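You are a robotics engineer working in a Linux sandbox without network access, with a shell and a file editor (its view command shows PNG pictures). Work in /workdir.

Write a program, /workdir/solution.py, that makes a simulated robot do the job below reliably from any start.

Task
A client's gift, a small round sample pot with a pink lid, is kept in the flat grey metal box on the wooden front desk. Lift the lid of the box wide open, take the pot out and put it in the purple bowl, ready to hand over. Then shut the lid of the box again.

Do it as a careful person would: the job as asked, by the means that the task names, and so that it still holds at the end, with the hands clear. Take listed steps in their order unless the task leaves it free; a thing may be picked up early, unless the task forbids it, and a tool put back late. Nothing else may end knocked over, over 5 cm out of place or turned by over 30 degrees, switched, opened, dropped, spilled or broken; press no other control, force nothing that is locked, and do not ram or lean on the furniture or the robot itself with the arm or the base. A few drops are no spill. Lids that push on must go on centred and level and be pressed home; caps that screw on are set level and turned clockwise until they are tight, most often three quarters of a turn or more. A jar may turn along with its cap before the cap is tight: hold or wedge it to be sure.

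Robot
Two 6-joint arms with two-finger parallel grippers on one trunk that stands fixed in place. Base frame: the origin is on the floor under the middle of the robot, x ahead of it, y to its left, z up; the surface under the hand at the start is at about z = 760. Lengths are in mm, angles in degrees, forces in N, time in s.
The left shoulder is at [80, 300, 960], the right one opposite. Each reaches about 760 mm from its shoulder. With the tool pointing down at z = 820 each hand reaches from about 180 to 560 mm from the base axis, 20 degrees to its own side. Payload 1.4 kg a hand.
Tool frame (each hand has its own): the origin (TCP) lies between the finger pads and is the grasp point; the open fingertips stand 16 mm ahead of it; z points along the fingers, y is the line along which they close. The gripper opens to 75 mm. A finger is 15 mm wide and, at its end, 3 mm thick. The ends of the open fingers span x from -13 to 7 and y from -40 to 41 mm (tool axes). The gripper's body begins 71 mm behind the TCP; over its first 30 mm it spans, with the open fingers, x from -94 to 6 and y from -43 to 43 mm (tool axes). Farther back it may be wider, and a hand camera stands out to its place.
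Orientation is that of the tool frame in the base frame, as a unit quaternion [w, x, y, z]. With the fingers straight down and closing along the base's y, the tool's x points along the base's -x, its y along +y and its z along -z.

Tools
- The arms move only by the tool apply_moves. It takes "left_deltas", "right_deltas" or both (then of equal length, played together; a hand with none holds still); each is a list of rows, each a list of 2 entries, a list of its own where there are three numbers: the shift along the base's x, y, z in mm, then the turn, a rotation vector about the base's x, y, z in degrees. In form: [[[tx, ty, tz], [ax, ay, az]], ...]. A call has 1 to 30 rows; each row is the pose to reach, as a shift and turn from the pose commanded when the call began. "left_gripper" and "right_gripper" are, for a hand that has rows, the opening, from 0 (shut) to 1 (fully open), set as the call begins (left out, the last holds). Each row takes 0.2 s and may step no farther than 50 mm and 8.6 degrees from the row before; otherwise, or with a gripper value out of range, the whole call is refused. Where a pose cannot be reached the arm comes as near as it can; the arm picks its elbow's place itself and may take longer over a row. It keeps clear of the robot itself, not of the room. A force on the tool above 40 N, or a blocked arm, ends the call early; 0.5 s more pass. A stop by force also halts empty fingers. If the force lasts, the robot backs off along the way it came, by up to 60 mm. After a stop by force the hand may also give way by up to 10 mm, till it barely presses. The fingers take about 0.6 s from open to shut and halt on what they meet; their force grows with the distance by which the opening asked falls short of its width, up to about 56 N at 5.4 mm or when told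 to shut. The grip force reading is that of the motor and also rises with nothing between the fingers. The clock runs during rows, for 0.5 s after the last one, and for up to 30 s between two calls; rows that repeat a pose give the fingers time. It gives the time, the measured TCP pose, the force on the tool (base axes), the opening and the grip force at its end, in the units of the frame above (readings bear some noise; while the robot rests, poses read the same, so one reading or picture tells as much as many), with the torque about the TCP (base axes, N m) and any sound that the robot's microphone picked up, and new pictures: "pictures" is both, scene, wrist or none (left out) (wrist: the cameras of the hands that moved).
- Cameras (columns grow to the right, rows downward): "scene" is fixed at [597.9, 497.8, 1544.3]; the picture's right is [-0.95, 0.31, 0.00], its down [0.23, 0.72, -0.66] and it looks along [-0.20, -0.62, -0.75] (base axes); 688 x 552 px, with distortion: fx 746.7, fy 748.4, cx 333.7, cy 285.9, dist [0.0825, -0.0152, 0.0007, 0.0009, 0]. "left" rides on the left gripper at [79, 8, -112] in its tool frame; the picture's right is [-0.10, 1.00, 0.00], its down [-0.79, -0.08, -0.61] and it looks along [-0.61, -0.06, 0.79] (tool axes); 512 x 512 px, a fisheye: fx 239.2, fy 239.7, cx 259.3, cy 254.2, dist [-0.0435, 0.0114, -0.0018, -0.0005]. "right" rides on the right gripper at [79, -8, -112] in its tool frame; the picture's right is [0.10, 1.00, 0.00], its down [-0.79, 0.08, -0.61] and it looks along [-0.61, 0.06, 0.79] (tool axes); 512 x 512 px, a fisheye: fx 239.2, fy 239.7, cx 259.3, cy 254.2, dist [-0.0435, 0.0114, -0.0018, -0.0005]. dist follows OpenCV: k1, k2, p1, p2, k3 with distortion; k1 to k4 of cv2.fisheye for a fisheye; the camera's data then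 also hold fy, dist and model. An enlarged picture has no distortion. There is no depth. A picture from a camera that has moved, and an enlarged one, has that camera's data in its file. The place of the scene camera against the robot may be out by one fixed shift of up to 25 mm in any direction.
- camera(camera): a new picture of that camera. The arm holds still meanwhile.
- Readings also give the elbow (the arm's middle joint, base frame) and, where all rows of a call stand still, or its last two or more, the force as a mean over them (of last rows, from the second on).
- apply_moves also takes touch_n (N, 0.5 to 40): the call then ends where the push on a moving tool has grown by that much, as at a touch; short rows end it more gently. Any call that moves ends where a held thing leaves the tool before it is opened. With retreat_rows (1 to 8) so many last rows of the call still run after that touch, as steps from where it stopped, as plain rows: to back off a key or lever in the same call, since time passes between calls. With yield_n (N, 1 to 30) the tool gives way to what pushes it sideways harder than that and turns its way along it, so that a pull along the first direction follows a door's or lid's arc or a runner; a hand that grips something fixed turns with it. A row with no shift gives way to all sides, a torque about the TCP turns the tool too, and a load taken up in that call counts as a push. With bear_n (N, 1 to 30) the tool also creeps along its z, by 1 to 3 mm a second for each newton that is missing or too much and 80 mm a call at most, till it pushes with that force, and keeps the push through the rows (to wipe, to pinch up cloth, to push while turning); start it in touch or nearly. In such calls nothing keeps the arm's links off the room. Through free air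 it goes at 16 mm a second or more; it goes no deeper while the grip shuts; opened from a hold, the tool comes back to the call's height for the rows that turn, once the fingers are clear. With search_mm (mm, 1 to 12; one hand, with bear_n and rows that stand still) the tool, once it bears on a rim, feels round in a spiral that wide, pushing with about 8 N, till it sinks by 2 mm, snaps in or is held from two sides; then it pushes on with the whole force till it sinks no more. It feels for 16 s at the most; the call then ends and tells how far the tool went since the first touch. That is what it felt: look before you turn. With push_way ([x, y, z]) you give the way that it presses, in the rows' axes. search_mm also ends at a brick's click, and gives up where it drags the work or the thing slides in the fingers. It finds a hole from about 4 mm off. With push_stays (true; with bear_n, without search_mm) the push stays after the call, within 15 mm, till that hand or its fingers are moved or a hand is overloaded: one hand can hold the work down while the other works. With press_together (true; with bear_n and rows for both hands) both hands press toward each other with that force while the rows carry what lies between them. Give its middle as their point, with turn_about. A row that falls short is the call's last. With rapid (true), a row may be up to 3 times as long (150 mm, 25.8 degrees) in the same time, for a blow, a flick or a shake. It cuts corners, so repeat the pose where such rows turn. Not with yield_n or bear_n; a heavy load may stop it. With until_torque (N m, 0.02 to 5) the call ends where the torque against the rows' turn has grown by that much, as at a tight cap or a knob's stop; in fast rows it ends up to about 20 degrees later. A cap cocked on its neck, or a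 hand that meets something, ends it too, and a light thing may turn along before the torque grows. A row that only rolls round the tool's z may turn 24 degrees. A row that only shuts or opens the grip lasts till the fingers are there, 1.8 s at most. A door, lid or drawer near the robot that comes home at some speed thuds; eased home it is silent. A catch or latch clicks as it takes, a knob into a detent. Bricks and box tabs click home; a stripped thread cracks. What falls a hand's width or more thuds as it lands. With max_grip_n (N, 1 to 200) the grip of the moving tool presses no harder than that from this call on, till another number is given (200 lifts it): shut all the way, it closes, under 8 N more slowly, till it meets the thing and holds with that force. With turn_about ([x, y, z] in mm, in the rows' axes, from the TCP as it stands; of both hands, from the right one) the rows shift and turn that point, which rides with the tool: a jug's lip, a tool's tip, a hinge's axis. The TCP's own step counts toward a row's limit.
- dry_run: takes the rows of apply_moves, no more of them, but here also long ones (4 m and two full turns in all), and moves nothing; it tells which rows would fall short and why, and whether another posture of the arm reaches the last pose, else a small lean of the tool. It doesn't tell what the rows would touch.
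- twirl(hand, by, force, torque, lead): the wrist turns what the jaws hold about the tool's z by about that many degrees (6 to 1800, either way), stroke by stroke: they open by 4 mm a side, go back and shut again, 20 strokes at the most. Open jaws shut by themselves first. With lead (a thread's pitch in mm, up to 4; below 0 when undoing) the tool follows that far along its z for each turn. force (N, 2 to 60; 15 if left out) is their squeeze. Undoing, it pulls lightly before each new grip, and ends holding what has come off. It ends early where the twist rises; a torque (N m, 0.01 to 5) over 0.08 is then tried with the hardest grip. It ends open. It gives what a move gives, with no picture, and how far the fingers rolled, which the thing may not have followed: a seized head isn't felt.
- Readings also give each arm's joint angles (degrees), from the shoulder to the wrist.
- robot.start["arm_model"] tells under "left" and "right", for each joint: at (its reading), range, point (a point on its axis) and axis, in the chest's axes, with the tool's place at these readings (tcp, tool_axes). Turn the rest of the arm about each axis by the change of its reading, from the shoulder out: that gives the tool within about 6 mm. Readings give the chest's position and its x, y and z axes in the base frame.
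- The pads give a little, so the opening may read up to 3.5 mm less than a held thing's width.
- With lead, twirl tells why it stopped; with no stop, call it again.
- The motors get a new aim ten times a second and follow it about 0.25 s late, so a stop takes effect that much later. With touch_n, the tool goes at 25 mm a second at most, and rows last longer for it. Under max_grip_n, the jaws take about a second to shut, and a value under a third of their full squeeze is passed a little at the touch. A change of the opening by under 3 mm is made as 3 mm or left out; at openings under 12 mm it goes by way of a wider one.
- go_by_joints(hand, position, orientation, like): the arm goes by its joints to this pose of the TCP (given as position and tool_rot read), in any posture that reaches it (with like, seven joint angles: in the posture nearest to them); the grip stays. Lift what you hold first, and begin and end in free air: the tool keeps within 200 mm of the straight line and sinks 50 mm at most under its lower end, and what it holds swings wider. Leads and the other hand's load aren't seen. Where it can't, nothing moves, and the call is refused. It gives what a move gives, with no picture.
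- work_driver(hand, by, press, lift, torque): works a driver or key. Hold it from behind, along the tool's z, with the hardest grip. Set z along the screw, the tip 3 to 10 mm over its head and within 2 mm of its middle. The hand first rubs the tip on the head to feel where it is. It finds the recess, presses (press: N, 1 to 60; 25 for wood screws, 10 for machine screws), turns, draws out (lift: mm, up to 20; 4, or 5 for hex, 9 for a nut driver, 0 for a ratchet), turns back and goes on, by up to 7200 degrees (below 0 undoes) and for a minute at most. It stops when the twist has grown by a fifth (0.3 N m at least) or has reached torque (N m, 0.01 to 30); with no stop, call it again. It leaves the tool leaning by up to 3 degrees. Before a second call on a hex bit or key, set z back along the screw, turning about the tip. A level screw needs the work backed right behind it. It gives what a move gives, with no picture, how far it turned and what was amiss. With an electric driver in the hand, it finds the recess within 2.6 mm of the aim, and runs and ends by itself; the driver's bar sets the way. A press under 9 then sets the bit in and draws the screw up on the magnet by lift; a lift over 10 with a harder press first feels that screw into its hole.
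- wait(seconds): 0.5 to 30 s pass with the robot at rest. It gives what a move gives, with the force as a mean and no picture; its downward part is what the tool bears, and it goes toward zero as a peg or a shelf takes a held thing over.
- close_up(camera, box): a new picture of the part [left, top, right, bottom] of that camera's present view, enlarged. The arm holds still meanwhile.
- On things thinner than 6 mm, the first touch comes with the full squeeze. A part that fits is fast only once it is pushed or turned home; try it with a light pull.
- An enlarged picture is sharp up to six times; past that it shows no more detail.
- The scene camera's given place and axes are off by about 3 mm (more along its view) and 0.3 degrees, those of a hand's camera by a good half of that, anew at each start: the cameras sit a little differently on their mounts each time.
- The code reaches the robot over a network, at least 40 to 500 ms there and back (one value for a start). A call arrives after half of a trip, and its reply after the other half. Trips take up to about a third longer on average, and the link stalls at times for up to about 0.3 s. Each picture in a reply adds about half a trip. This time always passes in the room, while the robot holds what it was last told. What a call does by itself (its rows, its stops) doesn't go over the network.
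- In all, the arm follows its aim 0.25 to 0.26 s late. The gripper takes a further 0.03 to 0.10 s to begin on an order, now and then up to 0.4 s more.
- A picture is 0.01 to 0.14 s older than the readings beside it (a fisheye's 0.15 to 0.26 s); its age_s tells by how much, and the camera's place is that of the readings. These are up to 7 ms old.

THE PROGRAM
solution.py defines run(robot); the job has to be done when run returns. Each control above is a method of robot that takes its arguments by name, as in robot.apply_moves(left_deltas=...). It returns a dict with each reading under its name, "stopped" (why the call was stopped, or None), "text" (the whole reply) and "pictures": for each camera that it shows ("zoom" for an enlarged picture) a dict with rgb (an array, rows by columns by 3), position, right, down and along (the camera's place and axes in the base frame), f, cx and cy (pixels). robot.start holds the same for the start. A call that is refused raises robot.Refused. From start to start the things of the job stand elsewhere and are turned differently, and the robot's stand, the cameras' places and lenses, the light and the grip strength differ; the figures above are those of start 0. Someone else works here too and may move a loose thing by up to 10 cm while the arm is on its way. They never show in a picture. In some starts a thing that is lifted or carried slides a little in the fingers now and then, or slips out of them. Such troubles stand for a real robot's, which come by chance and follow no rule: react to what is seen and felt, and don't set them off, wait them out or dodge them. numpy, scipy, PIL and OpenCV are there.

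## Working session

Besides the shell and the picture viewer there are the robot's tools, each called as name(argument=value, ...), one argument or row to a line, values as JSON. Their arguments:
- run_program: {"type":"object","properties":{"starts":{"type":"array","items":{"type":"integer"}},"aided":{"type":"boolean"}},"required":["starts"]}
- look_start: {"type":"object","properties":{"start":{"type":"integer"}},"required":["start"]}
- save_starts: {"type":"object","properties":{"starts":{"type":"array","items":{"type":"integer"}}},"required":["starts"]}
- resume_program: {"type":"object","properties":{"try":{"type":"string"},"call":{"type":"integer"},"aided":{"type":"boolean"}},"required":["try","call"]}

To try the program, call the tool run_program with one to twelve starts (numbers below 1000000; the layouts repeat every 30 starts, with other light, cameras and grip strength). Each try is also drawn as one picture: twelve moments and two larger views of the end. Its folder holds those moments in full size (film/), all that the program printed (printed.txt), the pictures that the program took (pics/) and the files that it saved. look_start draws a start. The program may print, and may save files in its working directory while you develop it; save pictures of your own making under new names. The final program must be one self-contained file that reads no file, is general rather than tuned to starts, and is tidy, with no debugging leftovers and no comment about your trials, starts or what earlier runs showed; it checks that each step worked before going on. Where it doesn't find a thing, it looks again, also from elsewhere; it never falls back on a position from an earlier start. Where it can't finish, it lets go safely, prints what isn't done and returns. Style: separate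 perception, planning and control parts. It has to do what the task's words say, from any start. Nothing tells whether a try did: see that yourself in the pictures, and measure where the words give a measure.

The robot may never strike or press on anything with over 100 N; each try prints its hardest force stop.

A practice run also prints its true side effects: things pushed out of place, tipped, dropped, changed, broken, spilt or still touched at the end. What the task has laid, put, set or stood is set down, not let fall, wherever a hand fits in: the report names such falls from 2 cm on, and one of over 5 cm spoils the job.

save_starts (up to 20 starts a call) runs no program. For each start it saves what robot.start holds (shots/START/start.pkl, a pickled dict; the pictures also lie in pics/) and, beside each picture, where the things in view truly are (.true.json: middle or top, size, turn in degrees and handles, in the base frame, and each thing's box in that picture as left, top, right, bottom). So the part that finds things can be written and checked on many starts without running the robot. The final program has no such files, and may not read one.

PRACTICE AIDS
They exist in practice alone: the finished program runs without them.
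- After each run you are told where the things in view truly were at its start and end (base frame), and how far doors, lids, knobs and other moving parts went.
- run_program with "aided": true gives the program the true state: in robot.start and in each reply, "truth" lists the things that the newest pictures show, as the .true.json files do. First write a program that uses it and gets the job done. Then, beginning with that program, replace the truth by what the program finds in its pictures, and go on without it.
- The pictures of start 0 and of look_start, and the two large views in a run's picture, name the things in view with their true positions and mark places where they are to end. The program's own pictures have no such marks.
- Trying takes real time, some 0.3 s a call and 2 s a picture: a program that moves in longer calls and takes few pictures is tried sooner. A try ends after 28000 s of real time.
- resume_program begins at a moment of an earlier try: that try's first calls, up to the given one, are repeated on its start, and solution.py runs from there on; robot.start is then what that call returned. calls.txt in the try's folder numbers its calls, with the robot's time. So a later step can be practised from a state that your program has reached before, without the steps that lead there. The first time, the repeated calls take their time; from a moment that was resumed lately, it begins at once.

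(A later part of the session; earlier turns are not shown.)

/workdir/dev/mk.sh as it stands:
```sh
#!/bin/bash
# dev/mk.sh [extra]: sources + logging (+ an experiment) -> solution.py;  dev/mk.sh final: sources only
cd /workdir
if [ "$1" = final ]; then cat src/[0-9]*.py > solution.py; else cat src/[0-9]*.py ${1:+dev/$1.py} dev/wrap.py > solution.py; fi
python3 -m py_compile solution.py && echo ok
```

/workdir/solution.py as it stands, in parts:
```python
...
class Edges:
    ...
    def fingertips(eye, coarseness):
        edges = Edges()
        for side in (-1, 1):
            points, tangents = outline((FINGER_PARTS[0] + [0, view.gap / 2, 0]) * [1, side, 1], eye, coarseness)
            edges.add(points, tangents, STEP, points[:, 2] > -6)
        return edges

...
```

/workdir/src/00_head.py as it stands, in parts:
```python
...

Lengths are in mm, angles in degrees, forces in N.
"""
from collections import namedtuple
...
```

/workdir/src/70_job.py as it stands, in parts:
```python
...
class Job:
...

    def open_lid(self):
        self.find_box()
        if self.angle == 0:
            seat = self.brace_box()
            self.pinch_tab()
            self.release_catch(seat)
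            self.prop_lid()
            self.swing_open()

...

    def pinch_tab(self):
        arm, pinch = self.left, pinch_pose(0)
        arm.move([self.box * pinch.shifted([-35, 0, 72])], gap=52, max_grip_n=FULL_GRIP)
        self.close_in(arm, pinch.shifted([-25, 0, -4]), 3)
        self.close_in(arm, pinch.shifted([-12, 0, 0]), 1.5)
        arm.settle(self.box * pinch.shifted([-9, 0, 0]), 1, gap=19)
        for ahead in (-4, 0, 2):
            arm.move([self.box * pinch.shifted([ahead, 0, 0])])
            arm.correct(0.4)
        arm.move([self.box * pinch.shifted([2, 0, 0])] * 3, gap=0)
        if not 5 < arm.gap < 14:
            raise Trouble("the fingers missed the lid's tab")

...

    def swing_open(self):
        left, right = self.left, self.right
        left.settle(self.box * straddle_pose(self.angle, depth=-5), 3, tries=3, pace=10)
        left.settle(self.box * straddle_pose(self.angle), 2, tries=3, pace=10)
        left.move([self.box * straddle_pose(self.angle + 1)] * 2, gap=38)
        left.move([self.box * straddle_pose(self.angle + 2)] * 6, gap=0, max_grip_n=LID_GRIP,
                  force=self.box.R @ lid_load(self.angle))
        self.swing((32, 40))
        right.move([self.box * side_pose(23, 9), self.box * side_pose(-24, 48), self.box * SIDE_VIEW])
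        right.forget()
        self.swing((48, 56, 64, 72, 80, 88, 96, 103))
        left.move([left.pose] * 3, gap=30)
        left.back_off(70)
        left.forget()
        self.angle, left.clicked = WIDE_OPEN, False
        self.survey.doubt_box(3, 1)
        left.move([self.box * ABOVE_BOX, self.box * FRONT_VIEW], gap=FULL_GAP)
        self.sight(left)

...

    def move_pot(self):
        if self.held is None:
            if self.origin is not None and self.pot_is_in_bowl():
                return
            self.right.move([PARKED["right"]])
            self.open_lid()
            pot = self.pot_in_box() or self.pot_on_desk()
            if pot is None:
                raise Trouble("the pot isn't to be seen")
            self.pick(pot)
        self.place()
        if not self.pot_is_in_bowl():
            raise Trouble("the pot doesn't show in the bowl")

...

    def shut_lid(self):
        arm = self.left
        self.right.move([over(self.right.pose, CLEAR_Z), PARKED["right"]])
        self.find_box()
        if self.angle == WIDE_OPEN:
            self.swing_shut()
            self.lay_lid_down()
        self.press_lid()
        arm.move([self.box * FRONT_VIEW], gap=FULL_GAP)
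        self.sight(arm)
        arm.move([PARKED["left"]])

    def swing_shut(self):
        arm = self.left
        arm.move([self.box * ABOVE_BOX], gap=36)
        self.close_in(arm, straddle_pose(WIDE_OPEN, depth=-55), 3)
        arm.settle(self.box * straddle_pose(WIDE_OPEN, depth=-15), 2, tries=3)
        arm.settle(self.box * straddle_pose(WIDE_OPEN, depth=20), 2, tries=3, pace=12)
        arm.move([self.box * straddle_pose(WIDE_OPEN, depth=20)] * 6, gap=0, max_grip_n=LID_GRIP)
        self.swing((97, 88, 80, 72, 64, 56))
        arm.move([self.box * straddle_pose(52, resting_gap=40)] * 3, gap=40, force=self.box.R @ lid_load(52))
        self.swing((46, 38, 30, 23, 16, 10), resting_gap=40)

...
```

run_program(
  starts=[78,79,60],
  aided=true,
)

```text
start 78: the program ran to its end; ended at 326 s after 201 calls; force stops 0; side effects: none; picture: runs/036_start78/film.png
truly, at the start (base frame, mm): cash box lid middle [528.0, 121.0, 836.0], turned to -0.0 degrees (shut 0.0, open 105.0); mask bowl middle [532.0, -207.0, 788.0], turned 173.0 degrees; gift card middle [420.0, -310.0, 760.0], turned -100.0 degrees; body tape measure middle [416.0, 350.0, 768.0], turned -180.0 degrees; tube of hand cream middle [520.0, 350.0, 825.0], turned -100.0 degrees; cash box middle [530.0, 121.0, 786.0], turned -90.0 degrees; receipt printer feed button middle [649.0, -325.0, 891.0], slid to -0.0 (shut 0.0, open 2.0); dust cloth middle [462.0, 548.0, 763.0], its own corners [[372.0, 660.0, 763.0], [349.0, 464.0, 764.0], [546.0, 440.0, 764.0], [569.0, 636.0, 764.0]], 100% lying open; card reader middle [534.0, 88.0, 804.0], turned 180.0 degrees; receipt printer middle [720.0, -280.0, 824.0], turned -90.0 degrees; aroma diffuser power switch middle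 [625.0, -546.0, 786.0], turned to -7.0 degrees (shut -7.0, open 7.0); receipt printer paper lid middle [745.0, -280.0, 879.0], turned to -0.0 degrees (shut 0.0, open 95.0); aroma diffuser lid middle [703.0, -520.0, 879.0], turned to -0.0 degrees (shut 0.0, open 100.0); aroma diffuser middle [696.0, -520.0, 815.0], turned -90.0 degrees; tissue box middle [770.0, 320.0, 796.0], turned -88.0 degrees
truly, at the end (base frame, mm): cash box lid middle [529.0, 125.0, 836.0], turned to -0.0 degrees (shut 0.0, open 105.0); sample pot of cream middle [530.0, -207.0, 773.0], turned 130.0 degrees; mask bowl middle [532.0, -207.0, 788.0], turned 173.0 degrees; tube of hand cream middle [520.0, 350.0, 825.0], turned -100.0 degrees; body tape measure middle [416.0, 350.0, 768.0], turned -180.0 degrees; gift card middle [420.0, -310.0, 760.0], turned -100.0 degrees; dust cloth middle [462.0, 548.0, 763.0], its own corners [[372.0, 660.0, 763.0], [349.0, 464.0, 764.0], [546.0, 440.0, 764.0], [569.0, 636.0, 764.0]], 100% lying open; cash box middle [531.0, 125.0, 786.0], turned -91.0 degrees; receipt printer paper lid middle [745.0, -280.0, 879.0], turned to -0.0 degrees (shut 0.0, open 95.0); receipt printer middle [720.0, -280.0, 824.0], turned -90.0 degrees; jar of night cream middle [746.0, 348.0, 1185.0], turned -75.0 degrees; aroma diffuser power switch middle [625.0, -546.0, 786.0], turned to -7.0 degrees (shut -7.0, open 7.0); aroma diffuser lid middle [703.0, -520.0, 879.0], turned to -0.0 degrees (shut 0.0, open 100.0); jar of sugar scrub middle [748.0, 267.0, 1185.0], turned -74.0 degrees; tube of foot balm middle [733.0, -339.0, 1225.0], turned -85.0 degrees; jar of night cream middle [747.0, 428.0, 1185.0], turned -83.0 degrees
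truly, parts that move: cash box lid turns from 0 (shut) to 105 (open) degrees: -0 at the start, -0 to 105 on the way, -0 at the end; receipt printer feed button slides from 0 (shut) to 2 (open) mm: -0 at the start, -0 to -0 on the way, -0 at the end; aroma diffuser power switch turns from -7 (shut) to 7 (open) degrees: -7 at the start, -7 to -7 on the way, -7 at the end; receipt printer paper lid turns from 0 (shut) to 95 (open) degrees: -0 at the start, -0 to -0 on the way, -0 at the end; aroma diffuser lid turns from 0 (shut) to 100 (open) degrees: -0 at the start, -0 to -0 on the way, -0 at the end; front desk right top drawer slides from 0 (shut) to 343 (open) mm: 0 at the start, 0 to 0 on the way, 0 at the end; front desk left top drawer slides from 0 (shut) to 343 (open) mm: 0 at the start, 0 to 0 on the way, 0 at the end; card reader five key slides from 0 (shut) to 2 (open) mm: -0 at the start, -0 to -0 on the way, -0 at the end
Trouble: made up: box forgotten

start 79: the program ran to its end; ended at 331 s after 200 calls; force stops 0; side effects: none; picture: runs/036_start79/film.png
truly, at the start (base frame, mm): cash box lid middle [528.0, 171.0, 836.0], turned to -0.0 degrees (shut 0.0, open 105.0); mask bowl middle [478.0, -142.0, 788.0], turned -119.0 degrees; gift card middle [420.0, -260.0, 760.0], turned -100.0 degrees; body tape measure middle [416.0, 400.0, 768.0], turned -180.0 degrees; tube of hand cream middle [520.0, 400.0, 825.0], turned -100.0 degrees; cash box middle [530.0, 171.0, 786.0], turned -90.0 degrees; card reader middle [534.0, 138.0, 804.0], turned 180.0 degrees; receipt printer feed button middle [649.0, -275.0, 891.0], slid to -0.0 (shut 0.0, open 2.0); aroma diffuser power switch middle [625.0, -496.0, 786.0],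 turned to -7.0 degrees (shut -7.0, open 7.0); dust cloth middle [462.0, 598.0, 763.0], its own corners [[372.0, 710.0, 763.0], [349.0, 514.0, 764.0], [546.0, 490.0, 764.0], [569.0, 686.0, 764.0]], 100% lying open; receipt printer middle [720.0, -230.0, 824.0], turned -90.0 degrees; aroma diffuser lid middle [703.0, -470.0, 879.0], turned to -0.0 degrees (shut 0.0, open 100.0); aroma diffuser middle [696.0, -470.0, 815.0], turned -90.0 degrees; receipt printer paper lid middle [745.0, -230.0, 879.0], turned to -0.0 degrees (shut 0.0, open 95.0); front desk left top drawer middle [490.0, 540.0, 621.0], slid to 0.0 (shut 0.0, open 343.0); tissue box middle [770.0, 370.0, 796.0], turned -88.0 degrees
truly, at the end (base frame, mm): cash box lid middle [529.0, 174.0, 836.0], turned to -0.0 degrees (shut 0.0, open 105.0); sample pot of cream middle [470.0, -144.0, 773.0], turned 158.0 degrees; mask bowl middle [478.0, -142.0, 788.0], turned -119.0 degrees; body tape measure middle [416.0, 400.0, 768.0], turned -180.0 degrees; tube of hand cream middle [520.0, 400.0, 825.0], turned -100.0 degrees; gift card middle [420.0, -260.0, 760.0], turned -100.0 degrees; cash box middle [531.0, 174.0, 786.0], turned -91.0 degrees; card reader middle [534.0, 142.0, 799.0], turned 178.0 degrees; dust cloth middle [462.0, 598.0, 763.0], its own corners [[372.0, 710.0, 763.0], [349.0, 514.0, 764.0], [546.0, 490.0, 764.0], [569.0, 686.0, 764.0]], 100% lying open; aroma diffuser power switch middle [625.0, -496.0, 786.0], turned to -7.0 degrees (shut -7.0, open 7.0); aroma diffuser lid middle [703.0, -470.0, 879.0], turned to -0.0 degrees (shut 0.0, open 100.0); receipt printer paper lid middle [745.0, -230.0, 879.0], turned to -0.0 degrees (shut 0.0, open 95.0); receipt printer middle [720.0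, -230.0, 824.0], turned -90.0 degrees; tube of foot balm middle [733.0, -289.0, 1225.0], turned -85.0 degrees; front desk right top drawer middle [490.0, -400.0, 621.0], slid to 0.0 (shut 0.0, open 343.0); tube of foot balm middle [732.0, -357.0, 1225.0], turned -94.0 degrees
truly, parts that move: cash box lid turns from 0 (shut) to 105 (open) degrees: -0 at the start, -0 to 105 on the way, -0 at the end; receipt printer feed button slides from 0 (shut) to 2 (open) mm: -0 at the start, -0 to -0 on the way, -0 at the end; aroma diffuser power switch turns from -7 (shut) to 7 (open) degrees: -7 at the start, -7 to -7 on the way, -7 at the end; aroma diffuser lid turns from 0 (shut) to 100 (open) degrees: -0 at the start, -0 to -0 on the way, -0 at the end; receipt printer paper lid turns from 0 (shut) to 95 (open) degrees: -0 at the start, -0 to -0 on the way, -0 at the end; front desk left top drawer slides from 0 (shut) to 343 (open) mm: 0 at the start, 0 to 0 on the way, 0 at the end; front desk right top drawer slides from 0 (shut) to 343 (open) mm: 0 at the start, 0 to 0 on the way, 0 at the end; front desk right second drawer slides from 0 (shut) to 343 (open) mm: 0 at the start, 0 to 0 on the way, 0 at the end
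Trouble: made up: box forgotten

start 60: the program ran to its end; ended at 286 s after 210 calls; force stops 0; side effects: none; picture: runs/036_start60/film.png
truly, at the start (base frame, mm): cash box lid middle [578.0, 121.0, 836.0], turned to -0.0 degrees (shut 0.0, open 105.0); mask bowl middle [464.0, -100.0, 788.0], turned -77.0 degrees; gift card middle [470.0, -310.0, 760.0], turned -100.0 degrees; body tape measure middle [466.0, 350.0, 768.0], turned -180.0 degrees; tube of hand cream middle [570.0, 350.0, 825.0], turned -100.0 degrees; cash box middle [580.0, 121.0, 786.0], turned -90.0 degrees; dust cloth middle [512.0, 548.0, 763.0], its own corners [[422.0, 660.0, 763.0], [399.0, 464.0, 764.0], [596.0, 440.0, 764.0], [619.0, 636.0, 764.0]], 100% lying open; receipt printer feed button middle [699.0, -325.0, 891.0], slid to -0.0 (shut 0.0, open 2.0); card reader middle [584.0, 88.0, 804.0], turned 180.0 degrees; front desk right top drawer middle [540.0, -450.0, 621.0], slid to 0.0 (shut 0.0, open 343.0); front desk left top drawer middle [540.0, 490.0, 621.0], slid to 0.0 (shut 0.0, open 343.0); receipt printer middle [770.0, -280.0, 824.0], turned -90.0 degrees; aroma diffuser power switch middle [675.0, -546.0, 786.0], turned to -7.0 degrees (shut -7.0, open 7.0); receipt printer paper lid middle [795.0, -280.0, 879.0], turned to -0.0 degrees (shut 0.0, open 95.0); aroma diffuser lid middle [753.0, -520.0, 879.0], turned to -0.0 degrees (shut 0.0, open 100.0); aroma diffuser middle [746.0, -520.0, 815.0], turned -90.0 degrees
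truly, at the end (base frame, mm): cash box lid middle [577.0, 125.0, 836.0], turned to -0.0 degrees (shut 0.0, open 105.0); sample pot of cream middle [457.0, -103.0, 773.0], turned 161.0 degrees; mask bowl middle [464.0, -100.0, 788.0], turned -77.0 degrees; body tape measure middle [466.0, 350.0, 768.0], turned -180.0 degrees; gift card middle [470.0, -310.0, 760.0], turned -100.0 degrees; tube of hand cream middle [570.0, 350.0, 825.0], turned -100.0 degrees; receipt printer feed button middle [699.0, -325.0, 891.0], slid to -0.0 (shut 0.0, open 2.0); dust cloth middle [512.0, 548.0, 763.0], its own corners [[422.0, 660.0, 763.0], [399.0, 464.0, 764.0], [596.0, 440.0, 764.0], [619.0, 636.0, 764.0]], 100% lying open; cash box middle [580.0, 125.0, 786.0], turned -91.0 degrees; receipt printer middle [770.0, -280.0, 824.0], turned -90.0 degrees; receipt printer paper lid middle [795.0, -280.0, 879.0], turned to -0.0 degrees (shut 0.0, open 95.0); front desk right top drawer middle [540.0, -450.0, 621.0], slid to 0.0 (shut 0.0, open 343.0); front desk left top drawer middle [540.0, 490.0, 621.0], slid to 0.0 (shut 0.0, open 343.0); aroma diffuser power switch middle [675.0, -546.0, 786.0], turned to -7.0 degrees (shut -7.0, open 7.0)
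truly, parts that move: cash box lid turns from 0 (shut) to 105 (open) degrees: -0 at the start, -0 to 105 on the way, -0 at the end; receipt printer feed button slides from 0 (shut) to 2 (open) mm: -0 at the start, -0 to -0 on the way, -0 at the end; front desk right top drawer slides from 0 (shut) to 343 (open) mm: 0 at the start, 0 to 0 on the way, 0 at the end; front desk left top drawer slides from 0 (shut) to 343 (open) mm: 0 at the start, 0 to 0 on the way, 0 at the end; aroma diffuser power switch turns from -7 (shut) to 7 (open) degrees: -7 at the start, -7 to -7 on the way, -7 at the end; receipt printer paper lid turns from 0 (shut) to 95 (open) degrees: -0 at the start, -0 to -0 on the way, -0 at the end; aroma diffuser lid turns from 0 (shut) to 100 (open) degrees: -0 at the start, -0 to -0 on the way, -0 at the end; card reader enter key slides from 0 (shut) to 2 (open) mm: -0 at the start, -0 to -0 on the way, -0 at the end
Trouble: made up: box forgotten
```

```bash
cd /workdir && python3 - <<'EOF'
import glob
fs=sorted(glob.glob('src/[0-9]*.py'))
for i,f in enumerate(fs):
    s=open(f).read().strip('\n')+'\n'
    open(f,'w').write(s if i==0 else '\n\n'+s)
s=open('src/00_head.py').read()
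old='''Lengths are in mm, angles in degrees, forces in N.
"""'''
new='''The hand cameras find the box, the pot and the bowl by their edges. The right hand holds the light box down
while the left one pulls the lid off its catch and swings it open; the right hand moves the pot; the left one
lowers the lid and presses it home.

Lengths are in mm, angles in degrees, forces in N.
"""'''
assert old in s
open('src/00_head.py','w').write(s.replace(old,new))
s=open('src/70_job.py').read()
for a,b in [
('''    def open_lid(self):
''','''    def open_lid(self):
        """Finds the box, and opens it wide unless it is so already."""
'''),
('''    def pinch_tab(self):
''','''    def pinch_tab(self):
        """Takes the tab at the front of the shut lid between the left fingertips."""
'''),
('''    def swing_open(self):
''','''    def swing_open(self):
        """Takes the propped lid by its front wall, and swings it back to its stop."""
'''),
('''    def move_pot(self):
''','''    def move_pot(self):
        """Gets the pot into the bowl from wherever it is, and looks whether it is there."""
'''),
('''    def shut_lid(self):
''','''    def shut_lid(self):
        """Shuts the box, looks whether it is shut, and takes the hands clear."""
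'''),
('''    def swing_shut(self):
''','''    def swing_shut(self):
        """Takes the open lid by its front wall, and brings it down till it is nearly shut."""
'''),
]:
    assert s.count(a)==1,a
    s=s.replace(a,b)
open('src/70_job.py','w').write(s)
EOF
dev/mk.sh final; cp -r src old/src_037; cp solution.py old/final_037.py; wc -l solution.py; awk 'length>120{print "long "FNR}' solution.py; grep -n "open(\|pickle\|truth\|import \|print(" solution.py | grep -v "swing_open\|open_lid"; python3 - <<'EOF'
import re
s=open('/workdir/solution.py').read()
print('triple blanks',len(re.findall(r'\n{4,}',s)),'| headers lacking 2 blanks',len(re.findall(r'[^\n-]\n{1,2}# -{20}\n# [A-Z]',s)),'| trailing ws',len(re.findall(r' +\n',s)))
EOF
grep -n "^# [A-Z][a-z]*[:$]\|^# Geometry" solution.py
```

```text
ok
1562 solution.py
9:from collections import namedtuple
10:from contextlib import suppress
12:import cv2
13:import numpy as np
14:from scipy.ndimage import shift as shift_image
15:from scipy.spatial import ConvexHull, QhullError
16:from scipy.spatial.transform import Rotation
1548:                print(f"Trouble: {trouble}")
1556:        print("Not done: the box isn't open, and the pot isn't in the bowl.")
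1560:        print("Not done: the pot isn't in the bowl.")
1562:        print("Not done: the box isn't shut.")
triple blanks 0 | headers lacking 2 blanks 0 | trailing ws 0
37:# Geometry
177:# Perception: pictures
261:# Perception: matching the edges of a known shape to a picture
438:# Perception: the box
557:# Perception: the pot and the bowl
683:# Perception: where the box and the hands truly are
783:# Planning: the hands at the lid (poses in the box frame)
825:# Planning: the hand at the pot (poses in the base frame)
932:# Control: one arm
1104:# Control: the job
```

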